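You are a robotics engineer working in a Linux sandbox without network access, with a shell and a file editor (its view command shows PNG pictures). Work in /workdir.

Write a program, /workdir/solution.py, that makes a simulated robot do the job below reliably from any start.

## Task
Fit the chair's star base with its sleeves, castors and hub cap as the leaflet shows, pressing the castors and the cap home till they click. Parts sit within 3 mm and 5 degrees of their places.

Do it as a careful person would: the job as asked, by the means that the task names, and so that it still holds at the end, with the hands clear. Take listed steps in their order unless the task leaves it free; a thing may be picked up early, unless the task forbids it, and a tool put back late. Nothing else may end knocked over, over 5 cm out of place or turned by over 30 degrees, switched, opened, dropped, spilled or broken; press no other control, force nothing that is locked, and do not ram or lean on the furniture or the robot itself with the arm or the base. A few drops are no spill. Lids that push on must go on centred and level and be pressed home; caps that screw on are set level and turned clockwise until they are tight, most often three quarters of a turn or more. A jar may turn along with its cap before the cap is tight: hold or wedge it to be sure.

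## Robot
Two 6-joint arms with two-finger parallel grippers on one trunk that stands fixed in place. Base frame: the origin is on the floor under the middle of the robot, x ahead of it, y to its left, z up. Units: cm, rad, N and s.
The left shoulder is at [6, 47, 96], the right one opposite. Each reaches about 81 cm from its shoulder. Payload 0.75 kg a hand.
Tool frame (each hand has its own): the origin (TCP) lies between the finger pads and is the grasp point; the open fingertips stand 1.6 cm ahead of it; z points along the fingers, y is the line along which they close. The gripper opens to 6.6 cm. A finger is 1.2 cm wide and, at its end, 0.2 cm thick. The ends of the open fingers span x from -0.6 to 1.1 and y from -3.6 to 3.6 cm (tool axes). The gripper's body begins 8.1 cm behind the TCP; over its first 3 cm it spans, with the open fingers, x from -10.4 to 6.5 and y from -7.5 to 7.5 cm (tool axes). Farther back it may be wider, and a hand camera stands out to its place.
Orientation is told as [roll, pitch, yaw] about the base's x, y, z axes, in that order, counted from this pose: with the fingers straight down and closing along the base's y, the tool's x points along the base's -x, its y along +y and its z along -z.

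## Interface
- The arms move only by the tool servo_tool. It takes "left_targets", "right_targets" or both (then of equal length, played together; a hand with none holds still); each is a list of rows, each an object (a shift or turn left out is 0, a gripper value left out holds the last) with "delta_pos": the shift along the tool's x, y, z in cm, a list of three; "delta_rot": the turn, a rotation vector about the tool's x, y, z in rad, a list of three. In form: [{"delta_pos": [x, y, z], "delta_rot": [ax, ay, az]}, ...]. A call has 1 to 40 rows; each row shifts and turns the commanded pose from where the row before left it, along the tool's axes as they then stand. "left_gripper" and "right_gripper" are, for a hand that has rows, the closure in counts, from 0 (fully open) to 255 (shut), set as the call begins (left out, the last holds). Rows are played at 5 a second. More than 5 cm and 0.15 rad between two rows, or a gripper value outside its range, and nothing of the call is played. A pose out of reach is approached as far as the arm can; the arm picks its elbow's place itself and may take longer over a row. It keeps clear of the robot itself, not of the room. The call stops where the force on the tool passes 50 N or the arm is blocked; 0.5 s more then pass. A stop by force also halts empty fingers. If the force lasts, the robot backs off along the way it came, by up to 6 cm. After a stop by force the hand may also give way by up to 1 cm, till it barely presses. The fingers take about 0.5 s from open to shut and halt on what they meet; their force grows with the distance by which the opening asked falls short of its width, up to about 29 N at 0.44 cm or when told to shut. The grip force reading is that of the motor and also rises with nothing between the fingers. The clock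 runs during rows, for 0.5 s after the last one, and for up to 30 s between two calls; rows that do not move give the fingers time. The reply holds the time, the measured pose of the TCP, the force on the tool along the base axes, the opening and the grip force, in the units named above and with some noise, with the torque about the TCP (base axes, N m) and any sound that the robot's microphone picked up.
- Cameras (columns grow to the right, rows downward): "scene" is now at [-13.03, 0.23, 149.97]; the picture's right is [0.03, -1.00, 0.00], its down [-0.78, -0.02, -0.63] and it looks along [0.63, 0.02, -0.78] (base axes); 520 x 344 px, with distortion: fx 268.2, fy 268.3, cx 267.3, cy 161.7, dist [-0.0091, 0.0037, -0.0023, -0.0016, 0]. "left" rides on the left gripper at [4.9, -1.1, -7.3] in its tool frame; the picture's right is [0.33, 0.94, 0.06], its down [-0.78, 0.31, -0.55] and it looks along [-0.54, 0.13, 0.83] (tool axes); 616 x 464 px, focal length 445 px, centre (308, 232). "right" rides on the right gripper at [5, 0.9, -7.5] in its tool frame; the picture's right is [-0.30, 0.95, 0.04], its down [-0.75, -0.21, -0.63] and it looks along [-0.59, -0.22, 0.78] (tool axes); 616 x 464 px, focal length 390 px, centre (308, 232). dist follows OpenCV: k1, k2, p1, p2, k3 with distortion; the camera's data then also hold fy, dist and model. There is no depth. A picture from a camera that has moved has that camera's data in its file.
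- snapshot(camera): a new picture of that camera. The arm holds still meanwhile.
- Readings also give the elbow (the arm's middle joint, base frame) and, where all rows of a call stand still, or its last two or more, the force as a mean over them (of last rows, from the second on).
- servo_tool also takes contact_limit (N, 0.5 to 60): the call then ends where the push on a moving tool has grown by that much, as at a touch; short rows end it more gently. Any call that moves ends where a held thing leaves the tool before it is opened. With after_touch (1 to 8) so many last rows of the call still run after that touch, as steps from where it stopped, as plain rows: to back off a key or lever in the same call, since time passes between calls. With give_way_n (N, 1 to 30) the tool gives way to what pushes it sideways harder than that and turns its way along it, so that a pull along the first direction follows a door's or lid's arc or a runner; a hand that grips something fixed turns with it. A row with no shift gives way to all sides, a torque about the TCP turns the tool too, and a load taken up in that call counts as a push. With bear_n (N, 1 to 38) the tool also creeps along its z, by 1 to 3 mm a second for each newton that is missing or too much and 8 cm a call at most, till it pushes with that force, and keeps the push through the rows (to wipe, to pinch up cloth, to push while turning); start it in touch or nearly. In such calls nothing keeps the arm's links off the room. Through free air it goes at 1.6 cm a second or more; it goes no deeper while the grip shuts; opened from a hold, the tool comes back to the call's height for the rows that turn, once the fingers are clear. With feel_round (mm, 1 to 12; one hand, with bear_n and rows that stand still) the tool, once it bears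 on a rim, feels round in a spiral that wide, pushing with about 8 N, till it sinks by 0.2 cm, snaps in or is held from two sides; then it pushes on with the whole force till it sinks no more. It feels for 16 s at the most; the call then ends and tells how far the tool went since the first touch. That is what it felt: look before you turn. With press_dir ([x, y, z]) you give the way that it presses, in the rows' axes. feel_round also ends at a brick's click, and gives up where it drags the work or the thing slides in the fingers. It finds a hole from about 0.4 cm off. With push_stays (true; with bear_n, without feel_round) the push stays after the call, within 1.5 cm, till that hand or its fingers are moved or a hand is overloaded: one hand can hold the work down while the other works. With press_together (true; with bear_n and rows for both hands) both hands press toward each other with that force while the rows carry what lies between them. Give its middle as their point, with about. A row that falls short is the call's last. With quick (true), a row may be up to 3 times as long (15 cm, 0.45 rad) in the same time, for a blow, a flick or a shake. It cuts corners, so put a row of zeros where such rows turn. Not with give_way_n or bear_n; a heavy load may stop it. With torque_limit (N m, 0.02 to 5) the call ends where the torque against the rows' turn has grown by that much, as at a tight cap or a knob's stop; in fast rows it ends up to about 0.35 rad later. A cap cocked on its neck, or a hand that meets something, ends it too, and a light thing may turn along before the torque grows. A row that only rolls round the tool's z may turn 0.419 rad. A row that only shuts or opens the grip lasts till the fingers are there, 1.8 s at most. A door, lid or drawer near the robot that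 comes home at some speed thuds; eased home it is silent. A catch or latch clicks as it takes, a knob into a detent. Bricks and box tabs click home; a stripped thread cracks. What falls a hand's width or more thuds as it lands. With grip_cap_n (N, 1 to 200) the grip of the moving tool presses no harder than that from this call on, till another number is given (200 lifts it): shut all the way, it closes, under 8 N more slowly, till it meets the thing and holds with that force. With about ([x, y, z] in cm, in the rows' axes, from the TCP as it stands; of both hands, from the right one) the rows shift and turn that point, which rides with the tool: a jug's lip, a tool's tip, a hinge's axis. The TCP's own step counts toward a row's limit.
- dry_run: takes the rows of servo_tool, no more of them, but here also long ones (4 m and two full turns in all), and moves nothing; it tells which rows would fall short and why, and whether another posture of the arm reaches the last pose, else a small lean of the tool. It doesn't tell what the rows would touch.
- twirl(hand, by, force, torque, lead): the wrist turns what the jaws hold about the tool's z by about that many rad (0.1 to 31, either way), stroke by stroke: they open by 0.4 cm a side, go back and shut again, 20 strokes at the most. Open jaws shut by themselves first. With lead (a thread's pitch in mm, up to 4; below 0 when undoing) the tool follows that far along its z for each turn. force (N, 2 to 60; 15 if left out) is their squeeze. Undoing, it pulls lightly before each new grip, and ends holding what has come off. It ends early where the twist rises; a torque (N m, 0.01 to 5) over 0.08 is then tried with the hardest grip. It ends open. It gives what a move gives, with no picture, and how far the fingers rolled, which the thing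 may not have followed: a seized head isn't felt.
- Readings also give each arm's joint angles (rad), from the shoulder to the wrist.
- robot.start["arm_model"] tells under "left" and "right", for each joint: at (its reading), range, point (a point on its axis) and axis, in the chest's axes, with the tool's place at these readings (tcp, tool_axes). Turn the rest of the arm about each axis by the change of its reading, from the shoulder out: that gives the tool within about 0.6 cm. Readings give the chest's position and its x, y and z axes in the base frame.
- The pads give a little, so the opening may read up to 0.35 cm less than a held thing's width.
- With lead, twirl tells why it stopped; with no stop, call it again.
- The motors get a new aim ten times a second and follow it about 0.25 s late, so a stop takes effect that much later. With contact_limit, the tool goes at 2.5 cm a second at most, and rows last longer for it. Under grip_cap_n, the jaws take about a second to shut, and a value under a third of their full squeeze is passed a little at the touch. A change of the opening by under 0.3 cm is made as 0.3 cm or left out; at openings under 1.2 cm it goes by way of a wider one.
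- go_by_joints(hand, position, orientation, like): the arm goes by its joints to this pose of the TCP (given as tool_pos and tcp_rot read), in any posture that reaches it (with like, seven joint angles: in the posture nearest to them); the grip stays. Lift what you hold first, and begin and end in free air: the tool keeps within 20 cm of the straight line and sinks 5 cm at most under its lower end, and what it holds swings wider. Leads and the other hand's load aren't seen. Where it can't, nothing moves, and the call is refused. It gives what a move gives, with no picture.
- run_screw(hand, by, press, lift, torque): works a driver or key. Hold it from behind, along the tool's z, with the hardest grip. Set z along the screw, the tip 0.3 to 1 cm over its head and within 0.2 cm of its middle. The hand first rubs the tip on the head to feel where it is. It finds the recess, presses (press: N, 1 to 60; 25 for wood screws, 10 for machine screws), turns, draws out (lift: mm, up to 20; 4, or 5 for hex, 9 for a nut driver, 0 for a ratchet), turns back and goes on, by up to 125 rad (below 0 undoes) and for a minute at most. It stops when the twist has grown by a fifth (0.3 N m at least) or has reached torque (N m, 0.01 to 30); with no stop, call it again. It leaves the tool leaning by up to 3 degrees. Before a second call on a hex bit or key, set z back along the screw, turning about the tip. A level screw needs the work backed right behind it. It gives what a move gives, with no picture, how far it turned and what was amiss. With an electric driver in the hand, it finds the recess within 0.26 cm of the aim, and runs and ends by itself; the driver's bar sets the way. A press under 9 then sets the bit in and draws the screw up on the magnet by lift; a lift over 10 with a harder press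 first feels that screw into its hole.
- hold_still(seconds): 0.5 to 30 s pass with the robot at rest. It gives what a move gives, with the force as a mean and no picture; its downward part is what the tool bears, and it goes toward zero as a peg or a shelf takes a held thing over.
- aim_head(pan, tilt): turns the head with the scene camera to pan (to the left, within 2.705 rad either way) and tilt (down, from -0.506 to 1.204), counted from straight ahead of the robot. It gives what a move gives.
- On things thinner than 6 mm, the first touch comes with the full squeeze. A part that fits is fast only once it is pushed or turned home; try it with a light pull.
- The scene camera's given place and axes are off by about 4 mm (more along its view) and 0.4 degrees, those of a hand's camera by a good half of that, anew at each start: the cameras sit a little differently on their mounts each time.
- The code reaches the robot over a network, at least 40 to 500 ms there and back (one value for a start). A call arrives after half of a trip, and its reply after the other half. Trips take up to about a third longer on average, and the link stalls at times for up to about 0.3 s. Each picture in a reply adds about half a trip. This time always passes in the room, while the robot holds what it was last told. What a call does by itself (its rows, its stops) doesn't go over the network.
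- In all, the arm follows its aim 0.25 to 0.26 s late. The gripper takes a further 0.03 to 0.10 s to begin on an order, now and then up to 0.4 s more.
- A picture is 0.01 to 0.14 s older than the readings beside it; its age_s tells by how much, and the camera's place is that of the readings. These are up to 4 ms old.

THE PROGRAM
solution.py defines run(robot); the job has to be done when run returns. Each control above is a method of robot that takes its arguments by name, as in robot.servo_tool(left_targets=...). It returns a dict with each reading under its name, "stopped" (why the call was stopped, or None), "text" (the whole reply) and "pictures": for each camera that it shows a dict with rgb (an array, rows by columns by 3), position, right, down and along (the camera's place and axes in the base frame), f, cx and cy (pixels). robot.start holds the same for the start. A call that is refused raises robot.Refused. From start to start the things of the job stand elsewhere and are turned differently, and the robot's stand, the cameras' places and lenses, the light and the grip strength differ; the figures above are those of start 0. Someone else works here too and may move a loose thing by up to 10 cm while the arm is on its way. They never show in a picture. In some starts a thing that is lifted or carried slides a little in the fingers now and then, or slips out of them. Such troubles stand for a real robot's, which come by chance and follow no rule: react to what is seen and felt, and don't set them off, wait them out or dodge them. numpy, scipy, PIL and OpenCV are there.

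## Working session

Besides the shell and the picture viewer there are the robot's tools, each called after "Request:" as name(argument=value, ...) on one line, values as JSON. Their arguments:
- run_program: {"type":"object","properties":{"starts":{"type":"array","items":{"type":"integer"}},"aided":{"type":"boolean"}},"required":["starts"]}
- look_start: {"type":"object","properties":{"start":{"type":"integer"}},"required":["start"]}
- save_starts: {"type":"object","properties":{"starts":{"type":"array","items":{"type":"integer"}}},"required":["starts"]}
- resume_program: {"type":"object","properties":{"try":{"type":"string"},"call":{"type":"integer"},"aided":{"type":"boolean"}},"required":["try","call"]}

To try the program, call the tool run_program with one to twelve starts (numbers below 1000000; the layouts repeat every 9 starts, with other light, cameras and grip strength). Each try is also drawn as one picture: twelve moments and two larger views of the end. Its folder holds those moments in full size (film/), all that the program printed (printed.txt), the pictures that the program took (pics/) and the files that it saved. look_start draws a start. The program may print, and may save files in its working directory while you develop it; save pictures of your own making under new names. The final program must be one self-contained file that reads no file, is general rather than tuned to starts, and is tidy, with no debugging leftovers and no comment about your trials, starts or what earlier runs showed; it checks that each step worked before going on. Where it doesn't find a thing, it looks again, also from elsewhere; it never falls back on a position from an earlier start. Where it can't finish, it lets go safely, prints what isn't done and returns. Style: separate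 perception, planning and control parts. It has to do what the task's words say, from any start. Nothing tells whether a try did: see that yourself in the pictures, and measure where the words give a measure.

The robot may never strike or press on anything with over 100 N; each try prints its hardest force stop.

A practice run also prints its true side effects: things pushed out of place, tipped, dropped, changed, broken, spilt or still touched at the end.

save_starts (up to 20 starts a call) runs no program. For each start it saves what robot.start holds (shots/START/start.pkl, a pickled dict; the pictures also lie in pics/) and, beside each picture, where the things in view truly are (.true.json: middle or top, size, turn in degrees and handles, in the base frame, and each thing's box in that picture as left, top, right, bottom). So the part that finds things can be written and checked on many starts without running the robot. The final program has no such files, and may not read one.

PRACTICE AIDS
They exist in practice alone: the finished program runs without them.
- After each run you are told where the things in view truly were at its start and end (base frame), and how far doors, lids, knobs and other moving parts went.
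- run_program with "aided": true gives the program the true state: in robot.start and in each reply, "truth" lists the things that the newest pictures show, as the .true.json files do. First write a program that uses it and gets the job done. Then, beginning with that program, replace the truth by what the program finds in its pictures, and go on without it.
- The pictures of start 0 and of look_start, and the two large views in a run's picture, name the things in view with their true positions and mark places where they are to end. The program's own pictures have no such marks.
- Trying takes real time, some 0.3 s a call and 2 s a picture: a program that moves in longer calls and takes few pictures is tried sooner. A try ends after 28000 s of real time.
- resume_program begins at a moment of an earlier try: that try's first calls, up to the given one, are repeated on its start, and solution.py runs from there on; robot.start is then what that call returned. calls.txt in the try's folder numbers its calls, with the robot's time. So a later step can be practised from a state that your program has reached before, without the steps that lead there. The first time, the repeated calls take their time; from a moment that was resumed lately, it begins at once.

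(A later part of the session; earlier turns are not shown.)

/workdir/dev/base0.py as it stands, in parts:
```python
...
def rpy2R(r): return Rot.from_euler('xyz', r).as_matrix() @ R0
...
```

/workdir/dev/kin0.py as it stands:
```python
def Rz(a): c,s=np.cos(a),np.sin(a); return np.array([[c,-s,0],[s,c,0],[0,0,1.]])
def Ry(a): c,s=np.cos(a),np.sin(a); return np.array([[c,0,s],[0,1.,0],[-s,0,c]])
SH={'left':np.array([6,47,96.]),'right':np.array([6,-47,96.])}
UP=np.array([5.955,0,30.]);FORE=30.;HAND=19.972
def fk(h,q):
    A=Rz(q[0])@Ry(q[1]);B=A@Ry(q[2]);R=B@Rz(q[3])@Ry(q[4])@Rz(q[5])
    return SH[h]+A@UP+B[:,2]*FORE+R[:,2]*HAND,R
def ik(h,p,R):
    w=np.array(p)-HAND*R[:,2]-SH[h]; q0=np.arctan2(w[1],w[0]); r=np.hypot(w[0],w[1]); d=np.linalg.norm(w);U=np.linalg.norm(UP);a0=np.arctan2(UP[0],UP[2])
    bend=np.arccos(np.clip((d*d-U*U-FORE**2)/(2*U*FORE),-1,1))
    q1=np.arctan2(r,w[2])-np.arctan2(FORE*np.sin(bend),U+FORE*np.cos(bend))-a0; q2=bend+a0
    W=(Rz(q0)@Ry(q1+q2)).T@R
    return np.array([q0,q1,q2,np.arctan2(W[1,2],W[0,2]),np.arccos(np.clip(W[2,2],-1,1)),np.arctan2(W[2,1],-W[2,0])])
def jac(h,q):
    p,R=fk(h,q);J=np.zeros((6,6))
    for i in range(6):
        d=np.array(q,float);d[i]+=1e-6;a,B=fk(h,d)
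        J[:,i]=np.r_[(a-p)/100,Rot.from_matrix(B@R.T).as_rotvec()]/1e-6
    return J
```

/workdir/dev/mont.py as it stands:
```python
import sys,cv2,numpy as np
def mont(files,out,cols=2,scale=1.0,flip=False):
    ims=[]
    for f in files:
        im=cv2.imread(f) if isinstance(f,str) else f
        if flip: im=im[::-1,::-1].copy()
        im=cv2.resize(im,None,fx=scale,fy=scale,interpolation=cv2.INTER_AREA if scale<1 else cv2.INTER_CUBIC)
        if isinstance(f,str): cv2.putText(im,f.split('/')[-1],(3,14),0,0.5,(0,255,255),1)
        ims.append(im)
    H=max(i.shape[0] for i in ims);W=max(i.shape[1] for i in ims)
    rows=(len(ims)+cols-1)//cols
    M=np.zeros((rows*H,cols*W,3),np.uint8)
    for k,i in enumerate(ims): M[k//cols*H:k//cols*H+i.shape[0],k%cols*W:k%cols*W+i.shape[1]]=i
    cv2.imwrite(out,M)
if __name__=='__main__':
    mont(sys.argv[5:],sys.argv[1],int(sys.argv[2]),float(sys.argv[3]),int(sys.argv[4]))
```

View /workdir/tmp/a.png

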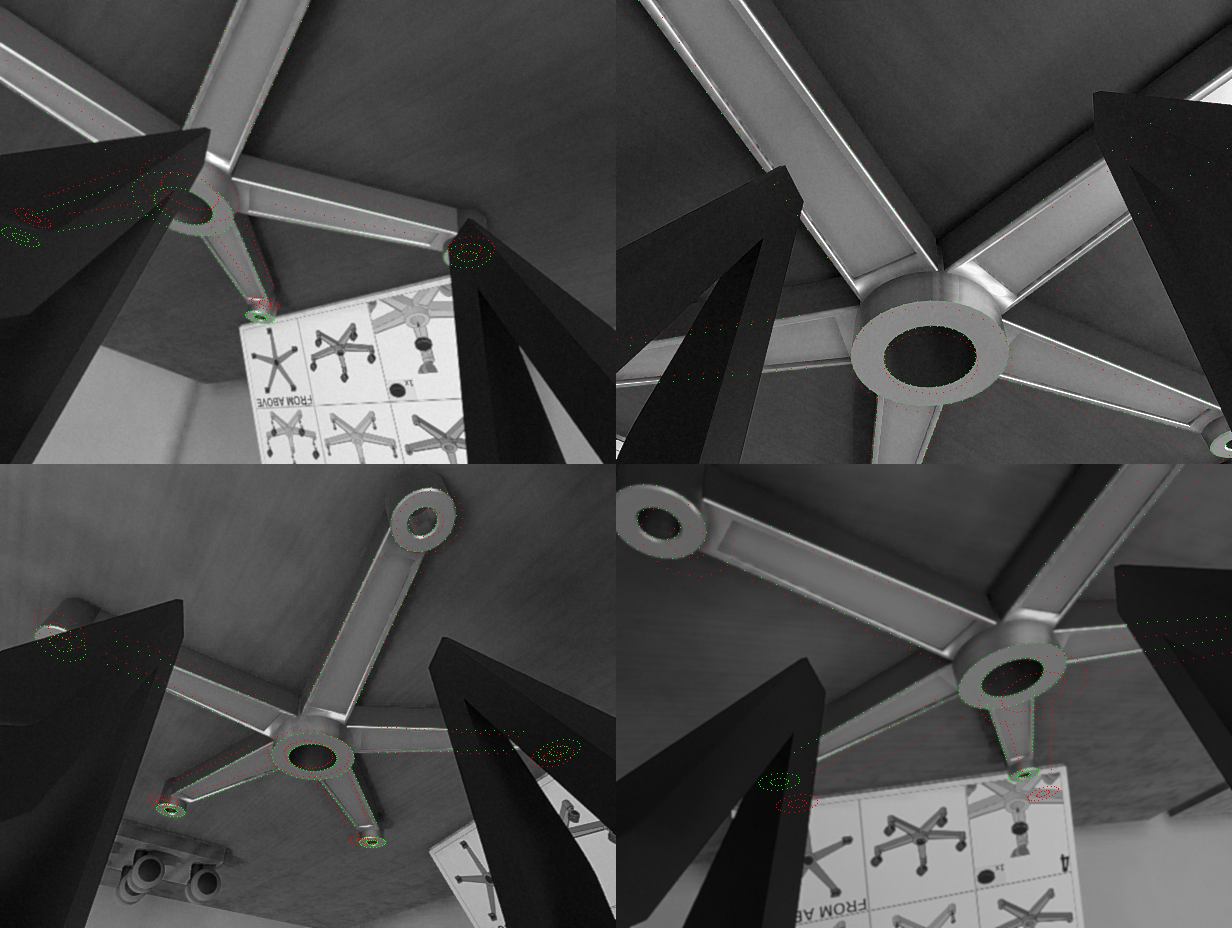

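```bash
cd /workdir/dev && cat > t6.py <<'EOF'
from vis0 import *
np.set_printoptions(precision=2)
g,views=pickle.load(open('/workdir/tmp/views.pkl','rb'))
for run in ['008_start1','008_start12','008_start4']:
  for h in ('left','right'):
    print(run,h);E=[]
    for i,v in enumerate([v for v in views if v['run']==run and v['h']==h]):
        c,tc,x=v['c'],v['tc'],v['x']
        R=c.R@tc.R.T;p=c.p-R@tc.p;Rt=cv2.Rodrigues(x[3:])[0]@R;pt=c.p+x[:3]-Rt@tc.p
        q=ik(h,p,R);dq=ik(h,pt,Rt)-q
        if v['med']<0.3: E.append(np.r_[pt-p,R.T@(pt-p),np.degrees(R.T@x[3:]),np.degrees(Rz(q[0]).T@x[3:]),dq*1000])
        if run=='008_start4' and h=='right' or (run=='008_start1' and h=='left' and i%2==0): print(q,'dp',pt-p,'rot tool',np.degrees(R.T@x[3:]),'dq',(dq*1000).round(0),round(v['med'],2))
    E=np.array(E);print(' mean',E.mean(0));print(' std ',E.std(0))
EOF
python3 t6.py
```

```text
008_start1 left
[-0.41  0.69  1.08 -0.    1.38  1.3 ] dp [-0.06  0.08  0.1 ] rot tool [-0.67  2.98 -0.72] dq [-19.  -2.   0.  54.   5. -42.] 0.16
[-0.36  0.49  1.54 -0.37  0.91  0.91] dp [-0.45 -0.48 -0.3 ] rot tool [-1.6   2.27  0.56] dq [-33.  -1.   2.  68.  -7. -63.] 0.26
[-0.48  0.6   1.18 -0.01  1.37  1.33] dp [0.05 0.14 0.1 ] rot tool [-0.3   2.84 -0.69] dq [-16.   4. -10.  50.  14. -38.] 0.17
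[-0.3   0.33  1.66 -0.38  0.95  0.92] dp [-0.51 -0.24 -0.18] rot tool [-1.59  2.33  0.55] dq [-30.  -8.   7.  67.  -5. -58.] 0.3
[-0.54  0.38  1.46  0.01  1.31  0.34] dp [-0.04 -0.04  0.09] rot tool [-2.88  1.19 -0.51] dq [-25.   2.  -4.  56.   8. -48.] 0.19
[-0.68  0.56  1.37  0.12  0.98  0.27] dp [-0.16 -0.25  0.1 ] rot tool [-2.22  0.8   0.32] dq [-23.   2.  -4.  55.   9. -46.] 0.17
[-0.62  0.26  1.8  -0.17  0.75  0.42] dp [-0.3  -0.22 -0.09] rot tool [-1.42  1.19  0.78] dq [-24.   2.  -5.  56.  10. -50.] 0.21
[-0.71  0.23  1.68  0.09  1.25  0.12] dp [ 0.09 -0.07  0.11] rot tool [-3.01  0.54 -0.32] dq [-26.   5.  -7.  55.   9. -48.] 0.21
[-0.76  0.73  1.11  0.02  1.34 -0.28] dp [-0.04 -0.24  0.09] rot tool [-3.02 -0.48 -0.63] dq [-23.  11. -21.  53.  19. -45.] 0.16
[-0.76  0.28  1.77 -0.15  1.1   0.01] dp [-0.02  0.01  0.06] rot tool [-2.71  0.54  0.14] dq [-23.   4. -13.  53.  16. -45.] 0.26
[-0.9   0.21  1.68 -0.07  1.07 -0.2 ] dp [ 0.01 -0.07  0.03] rot tool [-2.47 -0.11  0.12] dq [-21.   6. -12.  52.  12. -44.] 0.25
[-0.88  0.61  0.94 -0.01  1.6  -0.38] dp [ 0.04 -0.13  0.12] rot tool [-2.88 -0.77 -1.35] dq [-21.  14. -27.  51.  21. -42.] 0.18
[-1.1   0.52  1.24  0.37  1.23 -1.26] dp [ 0.13 -0.49  0.36] rot tool [-0.83 -2.47 -0.46] dq [-19.  17. -30.  49.  20. -37.] 0.3
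[-0.71  0.62  1.06  0.    1.47  0.15] dp [-0.05 -0.09  0.12] rot tool [-2.98  0.74 -0.97] dq [-22.   6. -13.  53.  14. -44.] 0.19
[-0.71  0.67  1.06  0.    1.47  0.16] dp [-0.07 -0.1   0.13] rot tool [-2.96  0.79 -0.97] dq [-22.   6. -13.  52.  15. -44.] 0.17
[-0.71  0.62  1.06 -0.    1.47  0.16] dp [-0.06 -0.08  0.1 ] rot tool [-2.97  0.77 -0.98] dq [-22.   5. -11.  53.  13. -44.] 0.21
[-0.71  0.62  1.06  0.01  1.47  0.16] dp [-0.05 -0.09  0.13] rot tool [-3.01  0.78 -0.98] dq [-22.   6. -13.  54.  14. -45.] 0.22
[-0.71  0.63  1.05 -0.    1.48  0.16] dp [-0.07 -0.1   0.03] rot tool [-3.    0.72 -0.97] dq [-23.   5.  -9.  53.   9. -44.] 0.22
[-0.71  0.63  1.06 -0.    1.47  0.17] dp [-0.04 -0.11  0.06] rot tool [-3.01  0.76 -0.97] dq [-23.   6. -11.  54.  11. -45.] 0.22
 mean [ -0.07  -0.1    0.03  -0.03  -0.14  -0.03  -2.44   0.83  -0.57   2.88   0.36   0.63 -22.42   5.19 -10.66  53.99  11.4  -45.16]
 std  [0.13 0.13 0.12 0.1  0.14 0.13 0.81 1.08 0.6  0.31 0.23 0.42 3.16 4.06 7.16 3.74 5.44 4.93]
008_start1 right
 mean [  0.04  -0.26   0.46   0.08  -0.21  -0.47  -1.96   0.63   0.99   2.44   0.52  -0.85 -20.72  -2.55 -11.84  45.49  24.26 -16.  ]
 std  [0.08 0.09 0.1  0.12 0.12 0.1  0.71 1.02 0.56 0.12 0.08 0.33 2.   2.98 4.73 3.42 2.74 3.85]
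008_start12 left
 mean [ 0.09  0.01 -0.02 -0.04  0.08  0.01 -0.87  0.08  2.05  1.17 -0.23 -1.97 -5.9   0.45 -0.54 19.65 -3.03 24.5 ]
 std  [0.06 0.06 0.05 0.06 0.08 0.05 0.32 0.52 0.21 0.15 0.18 0.13 1.59 2.05 4.05 2.38 3.18 2.87]
008_start12 right
 mean [ -0.31   0.83  -0.12  -0.22   0.77   0.12   2.14  -2.47  -0.24  -2.62  -2.67   0.14  34.2  -18.35  38.71 -53.09 -65.23  46.09]
 std  [ 0.1   0.17  0.15  0.34  0.22  0.19  1.63  0.84  0.5   0.29  0.25  0.48  3.42 10.62 19.4   8.8  14.83  9.37]
008_start4 left
 mean [  0.14  -0.76  -0.22  -0.63  -0.34   0.3    0.24  -1.64  -0.14  -0.47  -1.92   0.17  -6.2    0.08  10.03  -7.79 -45.11  -6.51]
 std  [0.09 0.09 0.19 0.19 0.21 0.1  1.08 0.45 0.1  0.27 0.06 0.37 4.84 4.57 7.72 5.55 4.02 6.33]
008_start4 right
[ 0.47  0.61  1.28 -0.07  1.2  -0.81] dp [ 0.14  0.26 -0.17] rot tool [-0.39 -2.08 -3.44] dq [ -9.  -2.  10.  35. -27. -82.] 0.15
[ 0.6   0.36  1.62 -0.14  1.16 -0.32] dp [ 0.07  0.2  -0.11] rot tool [-1.27 -1.76 -3.39] dq [-12.  -6.  11.  35. -27. -85.] 0.15
[ 0.51  0.31  1.53  0.16  1.24 -1.05] dp [0.01 0.28 0.07] rot tool [ 0.49 -2.08 -3.42] dq [ -7. -11.  19.  31. -31. -78.] 0.15
[ 0.66  0.37  1.48 -0.03  1.11 -0.02] dp [0.09 0.16 0.  ] rot tool [-1.47 -1.46 -3.3 ] dq [-11.  -9.  17.  33. -32. -83.] 0.17
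[0.69 0.62 1.05 0.05 1.47 0.19] dp [ 0.06  0.14 -0.1 ] rot tool [-2.05 -1.21 -3.82] dq [-11. -16.  33.  33. -42. -83.] 0.19
[ 0.7   0.62  1.28  0.05  1.28 -0.4 ] dp [ 0.03  0.28 -0.14] rot tool [-1.   -2.18 -3.53] dq [ -8. -10.  24.  34. -40. -81.] 0.18
[ 0.69  0.14  1.96  0.15  0.68 -0.06] dp [0.26 0.11 0.12] rot tool [-1.12 -1.59 -2.79] dq [-12.  -5.  11.  45. -30. -96.] 0.18
[0.77 0.13 1.97 0.01 0.66 0.23] dp [0.21 0.12 0.09] rot tool [-1.45 -1.27 -2.76] dq [-13.  -5.  12.  44. -33. -95.] 0.2
[ 0.85  0.24  1.69 -0.26  0.9   0.68] dp [0.02 0.05 0.  ] rot tool [-1.95 -0.4  -2.97] dq [-12. -12.  19.  33. -36. -83.] 0.18
[ 0.73  0.23  1.91  0.16  0.65 -0.48] dp [0.3  0.26 0.1 ] rot tool [-0.39 -1.87 -2.8 ] dq [-10.  -1.   6.  45. -29. -94.] 0.2
[0.75 0.53 1.36 0.08 1.25 0.22] dp [ 0.05  0.18 -0.07] rot tool [-2.05 -1.17 -3.51] dq [-11. -12.  25.  34. -38. -85.] 0.18
[ 0.8   0.64  1.13 -0.04  1.4   0.24] dp [ 0.01  0.16 -0.11] rot tool [-2.13 -1.09 -3.69] dq [-11. -15.  29.  33. -41. -81.] 0.18
[ 0.86  0.58  1.26 -0.13  1.43  0.64] dp [-0.06  0.09 -0.17] rot tool [-2.45 -0.2  -3.81] dq [-11. -17.  31.  32. -42. -81.] 0.12
[ 0.88  0.54  1.43 -0.18  1.25  0.19] dp [-0.03  0.18 -0.18] rot tool [-2.14 -1.24 -3.47] dq [-11. -11.  21.  35. -39. -82.] 0.16
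[ 0.92  0.32  1.7  -0.06  1.17  0.12] dp [-0.06  0.27 -0.15] rot tool [-1.95 -1.47 -3.36] dq [-10.  -9.  19.  34. -38. -82.] 0.18
[ 0.85  0.76  0.99 -0.1   1.4  -0.04] dp [-0.    0.19 -0.1 ] rot tool [-1.8  -1.57 -3.65] dq [-10. -15.  29.  34. -39. -79.] 0.2
[0.86 0.41 1.67 0.07 0.89 0.07] dp [0.2  0.23 0.04] rot tool [-1.72 -1.5  -3.04] dq [-13.  -5.  13.  42. -33. -93.] 0.18
[ 0.91  0.74  0.99 -0.2   1.54  0.5 ] dp [-0.03  0.06 -0.21] rot tool [-2.46 -0.48 -3.92] dq [-11. -21.  40.  33. -47. -78.] 0.17
[ 0.9   0.66  1.06 -0.01  1.48  0.77] dp [-0.07  0.09 -0.11] rot tool [-2.41  0.01 -3.79] dq [-10. -21.  41.  31. -47. -80.] 0.15
[1.05 0.16 1.74 0.05 1.04 0.49] dp [-0.01  0.23  0.14] rot tool [-2.18 -0.76 -3.18] dq [-11. -11.  16.  36. -33. -86.] 0.21
[ 0.98  0.51  1.3  -0.06  1.37  0.42] dp [ 0.    0.18 -0.09] rot tool [-2.44 -0.77 -3.71] dq [-12. -14.  25.  35. -40. -84.] 0.14
[0.88 0.51 1.38 0.12 1.14 0.85] dp [-0.01  0.16 -0.  ] rot tool [-2.21 -0.03 -3.33] dq [ -8. -14.  29.  31. -42. -81.] 0.13
[ 1.08  0.51  1.49 -0.07  1.27  0.98] dp [-0.22  0.16 -0.1 ] rot tool [-2.27  0.33 -3.52] dq [ -6. -16.  28.  29. -41. -76.] 0.2
[1.01 0.48 1.36 0.03 1.22 1.34] dp [-0.11  0.13 -0.01] rot tool [-1.99  0.99 -3.42] dq [ -7. -17.  31.  29. -43. -78.] 0.17
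[1.11 0.45 1.36 0.03 1.33 1.14] dp [-0.16  0.12  0.13] rot tool [-2.29  0.84 -3.61] dq [ -9. -20.  29.  32. -38. -81.] 0.14
[ 0.99  0.66  1.1  -0.02  1.42  0.53] dp [-0.01  0.17 -0.15] rot tool [-2.39 -0.64 -3.76] dq [-10. -17.  36.  32. -48. -81.] 0.13
[ 0.71  0.54  1.27 -0.01  1.38 -0.16] dp [ 0.05  0.22 -0.11] rot tool [-1.63 -1.77 -3.69] dq [-11. -10.  21.  34. -35. -83.] 0.19
[ 0.7   0.54  1.27 -0.    1.38 -0.17] dp [ 0.04  0.21 -0.13] rot tool [-1.58 -1.81 -3.7 ] dq [-11. -11.  23.  34. -37. -83.] 0.17
[ 0.71  0.54  1.27 -0.    1.38 -0.17] dp [ 0.01  0.22 -0.14] rot tool [-1.58 -1.81 -3.68] dq [-10. -12.  24.  34. -38. -82.] 0.18
[ 0.71  0.5   1.27 -0.    1.38 -0.16] dp [ 0.05  0.23 -0.11] rot tool [-1.57 -1.78 -3.69] dq [-11. -10.  21.  34. -36. -82.] 0.18
[ 0.71  0.5   1.28 -0.    1.38 -0.16] dp [ 0.05  0.22 -0.13] rot tool [-1.62 -1.76 -3.7 ] dq [-11. -10.  21.  35. -35. -83.] 0.17
[ 0.71  0.5   1.27 -0.    1.38 -0.16] dp [ 0.05  0.23 -0.13] rot tool [-1.57 -1.78 -3.69] dq [-10. -10.  22.  34. -36. -82.] 0.19
[ 0.71  0.5   1.27  0.    1.38 -0.17] dp [ 0.04  0.25 -0.11] rot tool [-1.56 -1.74 -3.68] dq [-10. -10.  20.  34. -35. -82.] 0.17
[ 0.71  0.5   1.27 -0.01  1.38 -0.16] dp [ 0.04  0.24 -0.11] rot tool [-1.57 -1.78 -3.68] dq [-10. -10.  21.  34. -36. -82.] 0.18
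[ 0.71  0.5   1.27 -0.    1.39 -0.16] dp [ 0.04  0.23 -0.13] rot tool [-1.55 -1.75 -3.7 ] dq [-10. -10.  22.  33. -36. -82.] 0.19
[ 0.71  0.5   1.27 -0.    1.38 -0.16] dp [ 0.03  0.23 -0.11] rot tool [-1.56 -1.77 -3.66] dq [-10. -11.  22.  34. -36. -81.] 0.2
[ 0.71  0.5   1.27 -0.    1.38 -0.16] dp [ 0.04  0.23 -0.13] rot tool [-1.55 -1.76 -3.66] dq [-10. -10.  22.  34. -36. -81.] 0.18
[ 0.71  0.5   1.27 -0.    1.38 -0.17] dp [ 0.01  0.25 -0.13] rot tool [-1.54 -1.78 -3.68] dq [-10. -11.  22.  34. -36. -81.] 0.18
 mean [  0.03   0.19  -0.07  -0.14   0.1    0.08  -1.69  -1.21  -3.51   1.6   -1.49   3.52 -10.32 -11.56  22.74  34.34 -36.99 -82.91]
 std  [0.1  0.06 0.09 0.13 0.07 0.07 0.61 0.81 0.3  0.63 0.35 0.25 1.52 4.64 7.72 3.61 4.96 4.5 ]
```

```bash
cd /workdir/dev && cat > t7.py <<'EOF'
from vis0 import *
np.set_printoptions(precision=2)
g,views=pickle.load(open('/workdir/tmp/views.pkl','rb'))
def levers(h,q):
    A=Ry(q[1]);B=A@Ry(q[2]);C=B@Rz(q[3]);R=C@Ry(q[4]);e=(A@UP)[0];w=e+B[0,2]*FORE;t=R[:,2]*10
    m=np.cross(t,[0,0,-1])
    return np.array([0,(0.8*e/2+0.7*(e+w)/2+1.0*(w+t[0]))/100,(0.7*(w-e)/2+1.0*(w-e+t[0]))/100,m@B[:,2]/100,m@C[:,1]/100,0])
def model(h,q,x,tc):
    p,R=fk(h,q+x[:6]+x[12:18]*levers(h,q));
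    B=cv2.Rodrigues(x[21:24])[0];p=SH[h]+B@(p-SH[h])+x[18:21];R=B@R
    return p+R@(tc.p+x[6:9]),R@cv2.Rodrigues(x[9:12])[0]@tc.R
for name,sig in (('offs',np.r_[[.06]*6,[.2]*3,[.003]*3,[1e-5]*6,[1e-4]*3,[1e-6]*3]),('+sag',np.r_[[.06]*6,[.2]*3,[.003]*3,[.02]*3,[.1]*3,[1e-4]*3,[1e-6]*3]),('+base',np.r_[[.06]*6,[.2]*3,[.003]*3,[.02]*3,[.1]*3,[.3]*3,[.01]*3])):
 print(name)
 for run in ['008_start1','008_start12','008_start4']:
  for h in ('left','right'):
    V=[v for v in views if v['run']==run and v['h']==h and v['med']<0.3 and v['n']>100]
    for v in V:
        c,tc=v['c'],v['tc'];R=c.R@tc.R.T;v['q']=ik(h,c.p-R@tc.p,R)
    def err(x):
        E=[]
        for v in V:
            p,R=model(h,v['q'],x,v['tc']);Q=Rz(x[24]);o=np.array(v['sb']['centre'])
            E.append(np.r_[o+(1+x[25])*Q@(v['c'].p+v['x'][:3]-o)-p,Rot.from_matrix(Q@cv2.Rodrigues(v['x'][3:])[0]@v['c'].R@R.T).as_rotvec()])
        return np.array(E)
    sg=np.r_[sig,0.006,0.03]
    x=least_squares(lambda y:np.r_[(err(y*sg)/np.r_[[.04]*3,[.0015]*3]).ravel(),y],np.zeros(26),loss='soft_l1',max_nfev=12).x*sg
    E=err(x);print(run,h,'rms mm',10*E[:,:3].std(0),'deg',np.degrees(E[:,3:].std(0)),'| off',(x[:6]*1000).round(0),'cam',x[6:9],'sag',x[13:17]*1000,'base',x[18:21],x[21:24]*1000,'scale',round(x[25],4))
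EOF
time python3 t7.py
```

```text
offs
008_start1 left rms mm [0.56 0.9  0.43] deg [0.1  0.12 0.04] | off [-17.   5.  -7.  51.   6. -37.] cam [ 0.05 -0.22 -0.21] sag [-0. -0.  0.  0.] base [ 0. -0.  0.] [ 0.  0. -0.] scale 0.0035
008_start1 right rms mm [0.46 0.55 0.48] deg [0.09 0.1  0.07] | off [-19.  -6.  -5.  44.  21. -12.] cam [-0.04 -0.03 -0.06] sag [-0. -0.  0.  0.] base [0. 0. 0.] [ 0.  0. -0.] scale 0.0022
008_start12 left rms mm [0.3  0.46 0.47] deg [0.08 0.08 0.03] | off [-7.  1.  1. 20. -5. 21.] cam [ 0.11 -0.02 -0.19] sag [ 0.  0. -0. -0.] base [ 0. -0.  0.] [ 0. -0.  0.] scale 0.0048
008_start12 right rms mm [0.65 1.02 0.81] deg [0.1  0.18 0.08] | off [ 24. -11.  21. -44. -56.  20.] cam [0.24 0.2  0.2 ] sag [ 0.  0.  0. -0.] base [-0. -0. -0.] [-0. -0.  0.] scale -0.0023
008_start4 left rms mm [0.55 0.8  1.1 ] deg [0.13 0.1  0.03] | off [ -4. -11.  14. -10. -38.   1.] cam [-0.08  0.03  0.29] sag [ 0.  0.  0. -0.] base [-0.  0. -0.] [ 0.  0. -0.] scale 0.0067
008_start4 right rms mm [0.52 0.55 0.78] deg [0.07 0.07 0.06] | off [ -7. -13.  15.  30. -27. -76.] cam [ 0.06 -0.12  0.24] sag [ 0.  0.  0. -0.] base [-0. -0. -0.] [ 0.  0. -0.] scale 0.0019
+sag
008_start1 left rms mm [0.55 0.9  0.41] deg [0.1  0.12 0.04] | off [-17.   7.  -3.  51.   6. -38.] cam [ 0.08 -0.23 -0.26] sag [ -1.55 -10.83  -2.46  -4.16] base [ 0. -0.  0.] [-0.  0. -0.] scale 0.0045
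008_start1 right rms mm [0.36 0.26 0.48] deg [0.07 0.07 0.04] | off [-19.  -3.  -3.  43.  13.  -7.] cam [ 0.02  0.05 -0.3 ] sag [-1.84  4.68 -2.93 11.41] base [0. 0. 0.] [0. 0. 0.] scale 0.0042
008_start12 left rms mm [0.29 0.45 0.46] deg [0.08 0.08 0.03] | off [-7. -1.  0. 20. -6. 21.] cam [ 0.12 -0.02 -0.2 ] sag [  2.34   2.43 -28.34  -4.51] base [ 0. -0.  0.] [ 0. -0.  0.] scale 0.0051
008_start12 right rms mm [0.62 0.94 0.62] deg [0.13 0.16 0.08] | off [ 24. -22.  21. -44. -56.  21.] cam [0.26 0.19 0.19] sag [ 10.38   2.58  33.87 -19.59] base [-0. -0. -0.] [-0. -0.  0.] scale -0.0004
008_start4 left rms mm [0.53 0.8  0.93] deg [0.15 0.08 0.03] | off [ -4. -19.  16. -10. -38.   1.] cam [-0.08  0.02  0.28] sag [  9.32  -0.89  19.02 -19.24] base [-0.  0. -0.] [0. 0. 0.] scale 0.008
008_start4 right rms mm [0.52 0.56 0.59] deg [0.07 0.08 0.06] | off [ -7. -22.  14.  30. -27. -76.] cam [ 0.07 -0.12  0.23] sag [10.3   2.51  4.87  6.98] base [-0. -0. -0.] [ 0.  0. -0.] scale 0.0028
+base
008_start1 left rms mm [0.38 0.81 0.38] deg [0.08 0.11 0.04] | off [-16.  -4.  -1.  52.   5. -38.] cam [ 0.14 -0.22 -0.1 ] sag [ 0.54 -0.04 11.79  6.96] base [ 0.12 -0.19  0.1 ] [ 2.89  4.53 -0.44] scale 0.0031
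008_start1 right rms mm [0.44 0.52 0.35] deg [0.08 0.09 0.05] | off [-17.  -7.  -3.  41.  20. -11.] cam [-0.03 -0.02 -0.03] sag [-0.61 -0.09  2.53  3.54] base [0.06 0.01 0.04] [ 1.99  2.53 -0.48] scale 0.0018
008_start12 left rms mm [0.33 0.44 0.37] deg [0.08 0.07 0.03] | off [-7. -1.  2. 18. -6. 21.] cam [ 0.09 -0.01 -0.09] sag [ 1.2   1.15 -4.89  5.11] base [0.06 0.04 0.09] [ 2.5  -0.59 -0.2 ] scale 0.0035
008_start12 right rms mm [0.5  0.62 0.59] deg [0.1  0.12 0.07] | off [ 17. -12.   3. -39. -48.  14.] cam [0.15 0.13 0.1 ] sag [ 4.24  1.27 19.82 -4.98] base [-0.57 -0.04 -0.05] [-8.09  1.41  0.45] scale 0.0018
008_start4 left rms mm [0.39 0.68 0.77] deg [0.13 0.08 0.03] | off [ -2. -15.   7. -10. -35.   2.] cam [-0.16  0.02  0.18] sag [  6.36  -1.58  -0.18 -20.59] base [-0.26  0.1  -0.03] [ 3.13  2.75 -0.05] scale 0.0094
008_start4 right rms mm [0.53 0.51 0.51] deg [0.07 0.09 0.05] | off [ -5. -11.   8.  28. -26. -74.] cam [ 0.02 -0.09  0.08] sag [ 4.35  0.61 -0.15 -4.81] base [-0.11 -0.18 -0.07] [ 3.34  3.01 -0.15] scale 0.0035
real	0m32.470s
user	0m29.741s
sys	0m0.167s
```

```bash
cd /workdir/dev
cat > t8.py <<'EOF'
from vis0 import *
np.set_printoptions(precision=1)
exec(open('t7.py').read().split("def model")[0].split("rb'))")[1])
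for run in ['008_start1','008_start12','008_start4']:
  L=pickle.load(open(f'/workdir/runs/{run}/log.pkl','rb'))
  for h in ('left','right'):
    X=[];Y=[];qp=None
    for n,k,r in L[1:]:
        if n=='go_by_joints' and k['hand']==h: p,R=np.array(k['position'],float),rpy2R(k['orientation'])
        if h+'_targets' in k:
            qs=[ik(h,p,R)]
            for row in k[h+'_targets']:
                if row: p=p+R@row['delta_pos'];R=R@Rot.from_rotvec(row['delta_rot']).as_matrix();qs.append(ik(h,p,R))
            qm=np.array(r[h+'_joint angles'])[[0,1,3,4,5,6]]*([-1,1,1,-1,1,-1] if h=='left' else 1)
            d=qs[-1]-qs[0];ok=(np.abs(d)>0.06)&(np.sign(qs[-1]-qs[-2])==np.sign(d))
            X.append(np.c_[np.sign(d)*ok,levers(h,qm),np.ones(6)]);Y.append((qm-qs[-1])*1000)
    X=np.array(X);Y=np.array(Y);out=[]
    for j in range(6):
        ok=X[:,j,0]!=0;A=X[ok,j][:,[0,1,2] if j==1 else [0,2]];c=np.linalg.lstsq(A,Y[ok,j],rcond=None)[0];out+=[c,round(np.std(A@c-Y[ok,j]),1)]
    print(run,h,*out)
EOF
python3 t8.py
```

```text
008_start1 left [-3.6  0. ] 2.9 [-21.   25.9   3.2] 3.0 [-6.5  8.1] 6.2 [-3.  -0.8] 2.9 [-3.9 -0.1] 5.7 [-5.   2.8] 3.8
008_start1 right [-3.   0.7] 3.1 [-20.7  36.   -4.8] 3.3 [-8.5  2.9] 6.1 [-3.1 -1. ] 3.9 [-4.9  2.8] 2.8 [-4.5 -1.4] 3.7
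008_start12 left [-3.4  0.7] 2.6 [-22.1  38.8  -7.6] 4.9 [-10.2   6.2] 9.4 [-4.  -0.6] 3.2 [-5.   1.5] 4.8 [-4.1  1.6] 3.7
008_start12 right [-3. -0.] 3.3 [-21.6  36.1  -5.9] 3.2 [-8.4  6.2] 5.3 [-2.8  1.7] 3.4 [-5.6  1.9] 4.8 [-3.5 -3. ] 4.6
008_start4 left [-2.9  0.1] 1.5 [-20.1  27.6  -0.2] 2.8 [-9.3  9.1] 4.3 [-3.3  0.3] 3.1 [-5.4 -2.1] 5.0 [-4.   1.6] 3.4
008_start4 right [-2.8  1.5] 2.1 [-21.2  41.3  -8.8] 3.1 [-9.5  7.4] 3.2 [-3.1 -2.6] 2.1 [-4.8 -0.1] 3.7 [-4.7  2.4] 3.0
```

```bash
cd /workdir/dev && for r in "2,3" "1,3" "3,4"; do a=${r%,*}; b=${r#*,}; echo $r; sed "s/p=p+R@row\['delta_pos'\];R=R@Rot.from_rotvec(row\['delta_rot'\])/p=p+R@np.round(row['delta_pos'],$a);R=R@Rot.from_rotvec(np.round(row['delta_rot'],$b))/; s/,'008_start12','008_start4'//" t8.py > /tmp/t8b.py; PYTHONPATH=. python3 /tmp/t8b.py; done
sed "s/,'008_start12','008_start4'//; s/('left','right')/('left',)/" t8.py > /tmp/t8b.py; cat >> /tmp/t8b.py <<'EOF'
for x,y in zip(X,Y): print(x[:,0].astype(int),(y+x[:,0]*[3,21,8.5,3.2,5,4.3]-x[:,1]*[0,31,16,0,0,0]).round().astype(int))
EOF
PYTHONPATH=. python3 /tmp/t8b.py | paste - -
```

```text
2,3
1,3
3,4Traceback (most recent call last):
  File "/tmp/t8b.py", line 1, in <module>
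    from vis0 import *
  File "/workdir/dev/vis0.py", line 1, in <module>
    exec(open('/workdir/dev/base0.py').read()+open('/workdir/dev/kin0.py').read())
    ~~~~^^^^^^^^^^^^^^^^^^^^^^^^^^^^^^^^^^^^^^^^^^^^^^^^^^^^^^^^^^^^^^^^^^^^^^^^^^
  File "<string>", line 1, in <module>
ModuleNotFoundError: No module named 'cv2'
Traceback (most recent call last):
  File "/tmp/t8b.py", line 1, in <module>
    from vis0 import *
  File "/workdir/dev/vis0.py", line 1, in <module>
    exec(open('/workdir/dev/base0.py').read()+open('/workdir/dev/kin0.py').read())
    ~~~~^^^^^^^^^^^^^^^^^^^^^^^^^^^^^^^^^^^^^^^^^^^^^^^^^^^^^^^^^^^^^^^^^^^^^^^^^^
  File "<string>", line 1, in <module>
ModuleNotFoundError: No module named 'cv2'
Traceback (most recent call last):
  File "/tmp/t8b.py", line 1, in <module>
    from vis0 import *
  File "/workdir/dev/vis0.py", line 1, in <module>
    exec(open('/workdir/dev/base0.py').read()+open('/workdir/dev/kin0.py').read())
    ~~~~^^^^^^^^^^^^^^^^^^^^^^^^^^^^^^^^^^^^^^^^^^^^^^^^^^^^^^^^^^^^^^^^^^^^^^^^^^
  File "<string>", line 1, in <module>
ModuleNotFoundError: No module named 'cv2'
Traceback (most recent call last):
  File "/tmp/t8b.py", line 1, in <module>
    from vis0 import *
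  File "/workdir/dev/vis0.py", line 1, in <module>
    exec(open('/workdir/dev/base0.py').read()+open('/workdir/dev/kin0.py').read())
    ~~~~^^^^^^^^^^^^^^^^^^^^^^^^^^^^^^^^^^^^^^^^^^^^^^^^^^^^^^^^^^^^^^^^^^^^^^^^^^
  File "<string>", line 1, in <module>
ModuleNotFoundError: No module named 'cv2'
```

```bash
cd /workdir/dev && for r in "2,3" "3,4"; do a=${r%,*}; b=${r#*,}; echo $r; sed "s/p=p+R@row\['delta_pos'\];R=R@Rot.from_rotvec(row\['delta_rot'\])/p=p+R@np.round(row['delta_pos'],$a);R=R@Rot.from_rotvec(np.round(row['delta_rot'],$b))/; s/,'008_start12','008_start4'//" t8.py > t8c.py; python3 t8c.py; done
cp /tmp/t8b.py .; python3 t8b.py | paste - -
```

```text
2,3
008_start1 left [-3.6  3.3] 3.1 [-20.8  31.8  -1.6] 2.4 [-5.2  6.3] 5.7 [-3.  -5.3] 4.8 [-3.3 -0.9] 5.4 [-5.1  0.3] 4.7
008_start1 right [-4.2  2. ] 6.0 [-20.5  55.3 -14.7] 4.8 [-7.2 -7. ] 5.8 [-4.7 -3.5] 5.4 [-4.1 14.3] 3.9 [-5.6  3.2] 5.6
3,4
008_start1 left [-3.6 -0.2] 3.0 [-21.   24.9   3.9] 3.1 [-6.8  8.4] 6.3 [-2.9 -0.6] 3.1 [-4.   0.4] 5.9 [-5.1  3.9] 3.9
008_start1 right [-2.8  0. ] 2.8 [-20.6  32.9  -2.3] 3.3 [-8.4  2.3] 6.3 [-3.   0.8] 4.2 [-4.9  3.2] 2.9 [-4.5 -2.7] 3.8
008_start1 left [-3.6  0. ] 2.9 [-21.   25.9   3.2] 3.0 [-6.5  8.1] 6.2 [-3.  -0.8] 2.9 [-3.9 -0.1] 5.7 [-5.   2.8] 3.8	[-1  1 -1  0  0  1] [ 3 -4  5  0 -6  7]
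[ 0  1 -1 -1  0  0] [ 4 -3  0  4 -1  2]	[ 1 -1  1  0 -1 -1] [ 1  0  5 -4 -4  8]
[ 0  1 -1  0  1  1] [ 3 -4  2  4  0  2]	[-1  1  0  1  1  1] [ 0 -6 -2  3  1 -1]
[ 1 -1  1 -1 -1 -1] [-1  0  1 -2  2  4]	[ 1  0  1 -1  0  1] [-1 -2  5  2  5  0]
[-1  1  0  1  0 -1] [ 2  3 -7  1  0  1]	[-1  0 -1  1  1 -1] [ -3 -18  -6   3   7  -1]
[ 1 -1  1 -1 -1  1] [ 0 -4 10 -1 -8  7]	[-1  1 -1  1 -1 -1] [ 1 -1 -2 -4 -9  7]
[ 0  0 -1 -1  1 -1] [ -3 -32  17  -1 -10   4]	[ 1 -1  1 -1 -1  1] [ 5  0  0 -9  4 12]
[ 0  1 -1  0  1 -1] [ 3 -1 -1  6  6  2]	[-1 -1  1  1  1 -1] [-3 -4  6 -3 -1 -2]
[ 0  1 -1 -1  1  1] [-1 -7  8 -2 -7  0]	[ 0  0  1  0 -1 -1] [ 7  3  5 -8 -4  3]
[ 1 -1  1 -1  0  1] [ 0 -3  7 -1 -8 -1]	[-1  1  1  0 -1  0] [ 2 -2 12 -6 -6  3]
[ 0  1 -1  1  1  1] [ 2  3 -7  0  5  3]	[-1 -1  1  0 -1 -1] [ 0  1  4 -5 -3  6]
[ 0  1 -1  1  1 -1] [ 4  3 -7 -1  2  0]	[ 1  1 -1 -1  1  1] [ 3  2 -8 -2  8  1]
[ 0 -1  1  0 -1  1] [ 3 -3 11  4 -6 -1]	[-1  0 -1  1  1 -1] [  3 -24   2  -2   1   1]
[ 0  1 -1 -1  1  1] [ 3  1 -6 -5  5  1]	[ 1  0 -1 -1  1  1] [ -3 -24   6  -1  -6  -6]
[-1  0  0  0  0  0] [ -1 -17  -4   2   3  -5]	[-1  0  0  0  0  0] [  1 -17  -2  -2   2   1]
[1 0 0 0 0 0] [ -2 -17  -4  -2   2   1]	[0 1 0 0 0 0] [-4  3 -4 -2  3  1]
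[ 0 -1  0  0  0  0] [-4  3 -6  2  3  2]	[ 0 -1  0  0  0  0] [-2  2 -6 -2  5  4]
[0 1 0 0 0 0] [ 0 -3 -4  0 -2  6]	[0 0 1 0 0 0] [  0 -19  -6  -2   0   2]
[ 0  0 -1  0  0  0] [  0 -17  -9  -2   3   2]	[ 0  0 -1  0  0  0] [  0 -17   0  -2   2   2]
[0 0 1 0 0 0] [  0 -17  -5  -2   2   2]	[0 0 0 1 0 0] [  0 -17  -9  -2   2   2]
[ 0  0  0 -1  0  0] [  0 -17  -2   2   0   2]	[ 0  0  0 -1  0  0] [  0 -17  -2   2   2   4]
[0 0 0 1 0 0] [  0 -17  -4   0   5   2]	[0 0 0 0 1 0] [  0 -14  -7  -2   3   2]
[ 0  0  0  0 -1  0] [  0 -14  -9  -2   4   2]	[ 0  0  0  0 -1  0] [  0 -12 -14  -2  14   2]
[0 0 0 0 1 0] [  0 -10  -9   0   0   2]	[0 0 0 0 0 1] [  0 -10  -6   0  -5   1]
[ 0  0  0  0  0 -1] [  0 -10  -6   0   2   8]	[ 0  0  0  0  0 -1] [  0 -10  -6   0   3   6]
[0 0 0 0 0 1] [  0 -10  -6  -3   3   5]	[ 1 -1  1  0  0  0] [-9  4 -2 -2 -7 -5]
```

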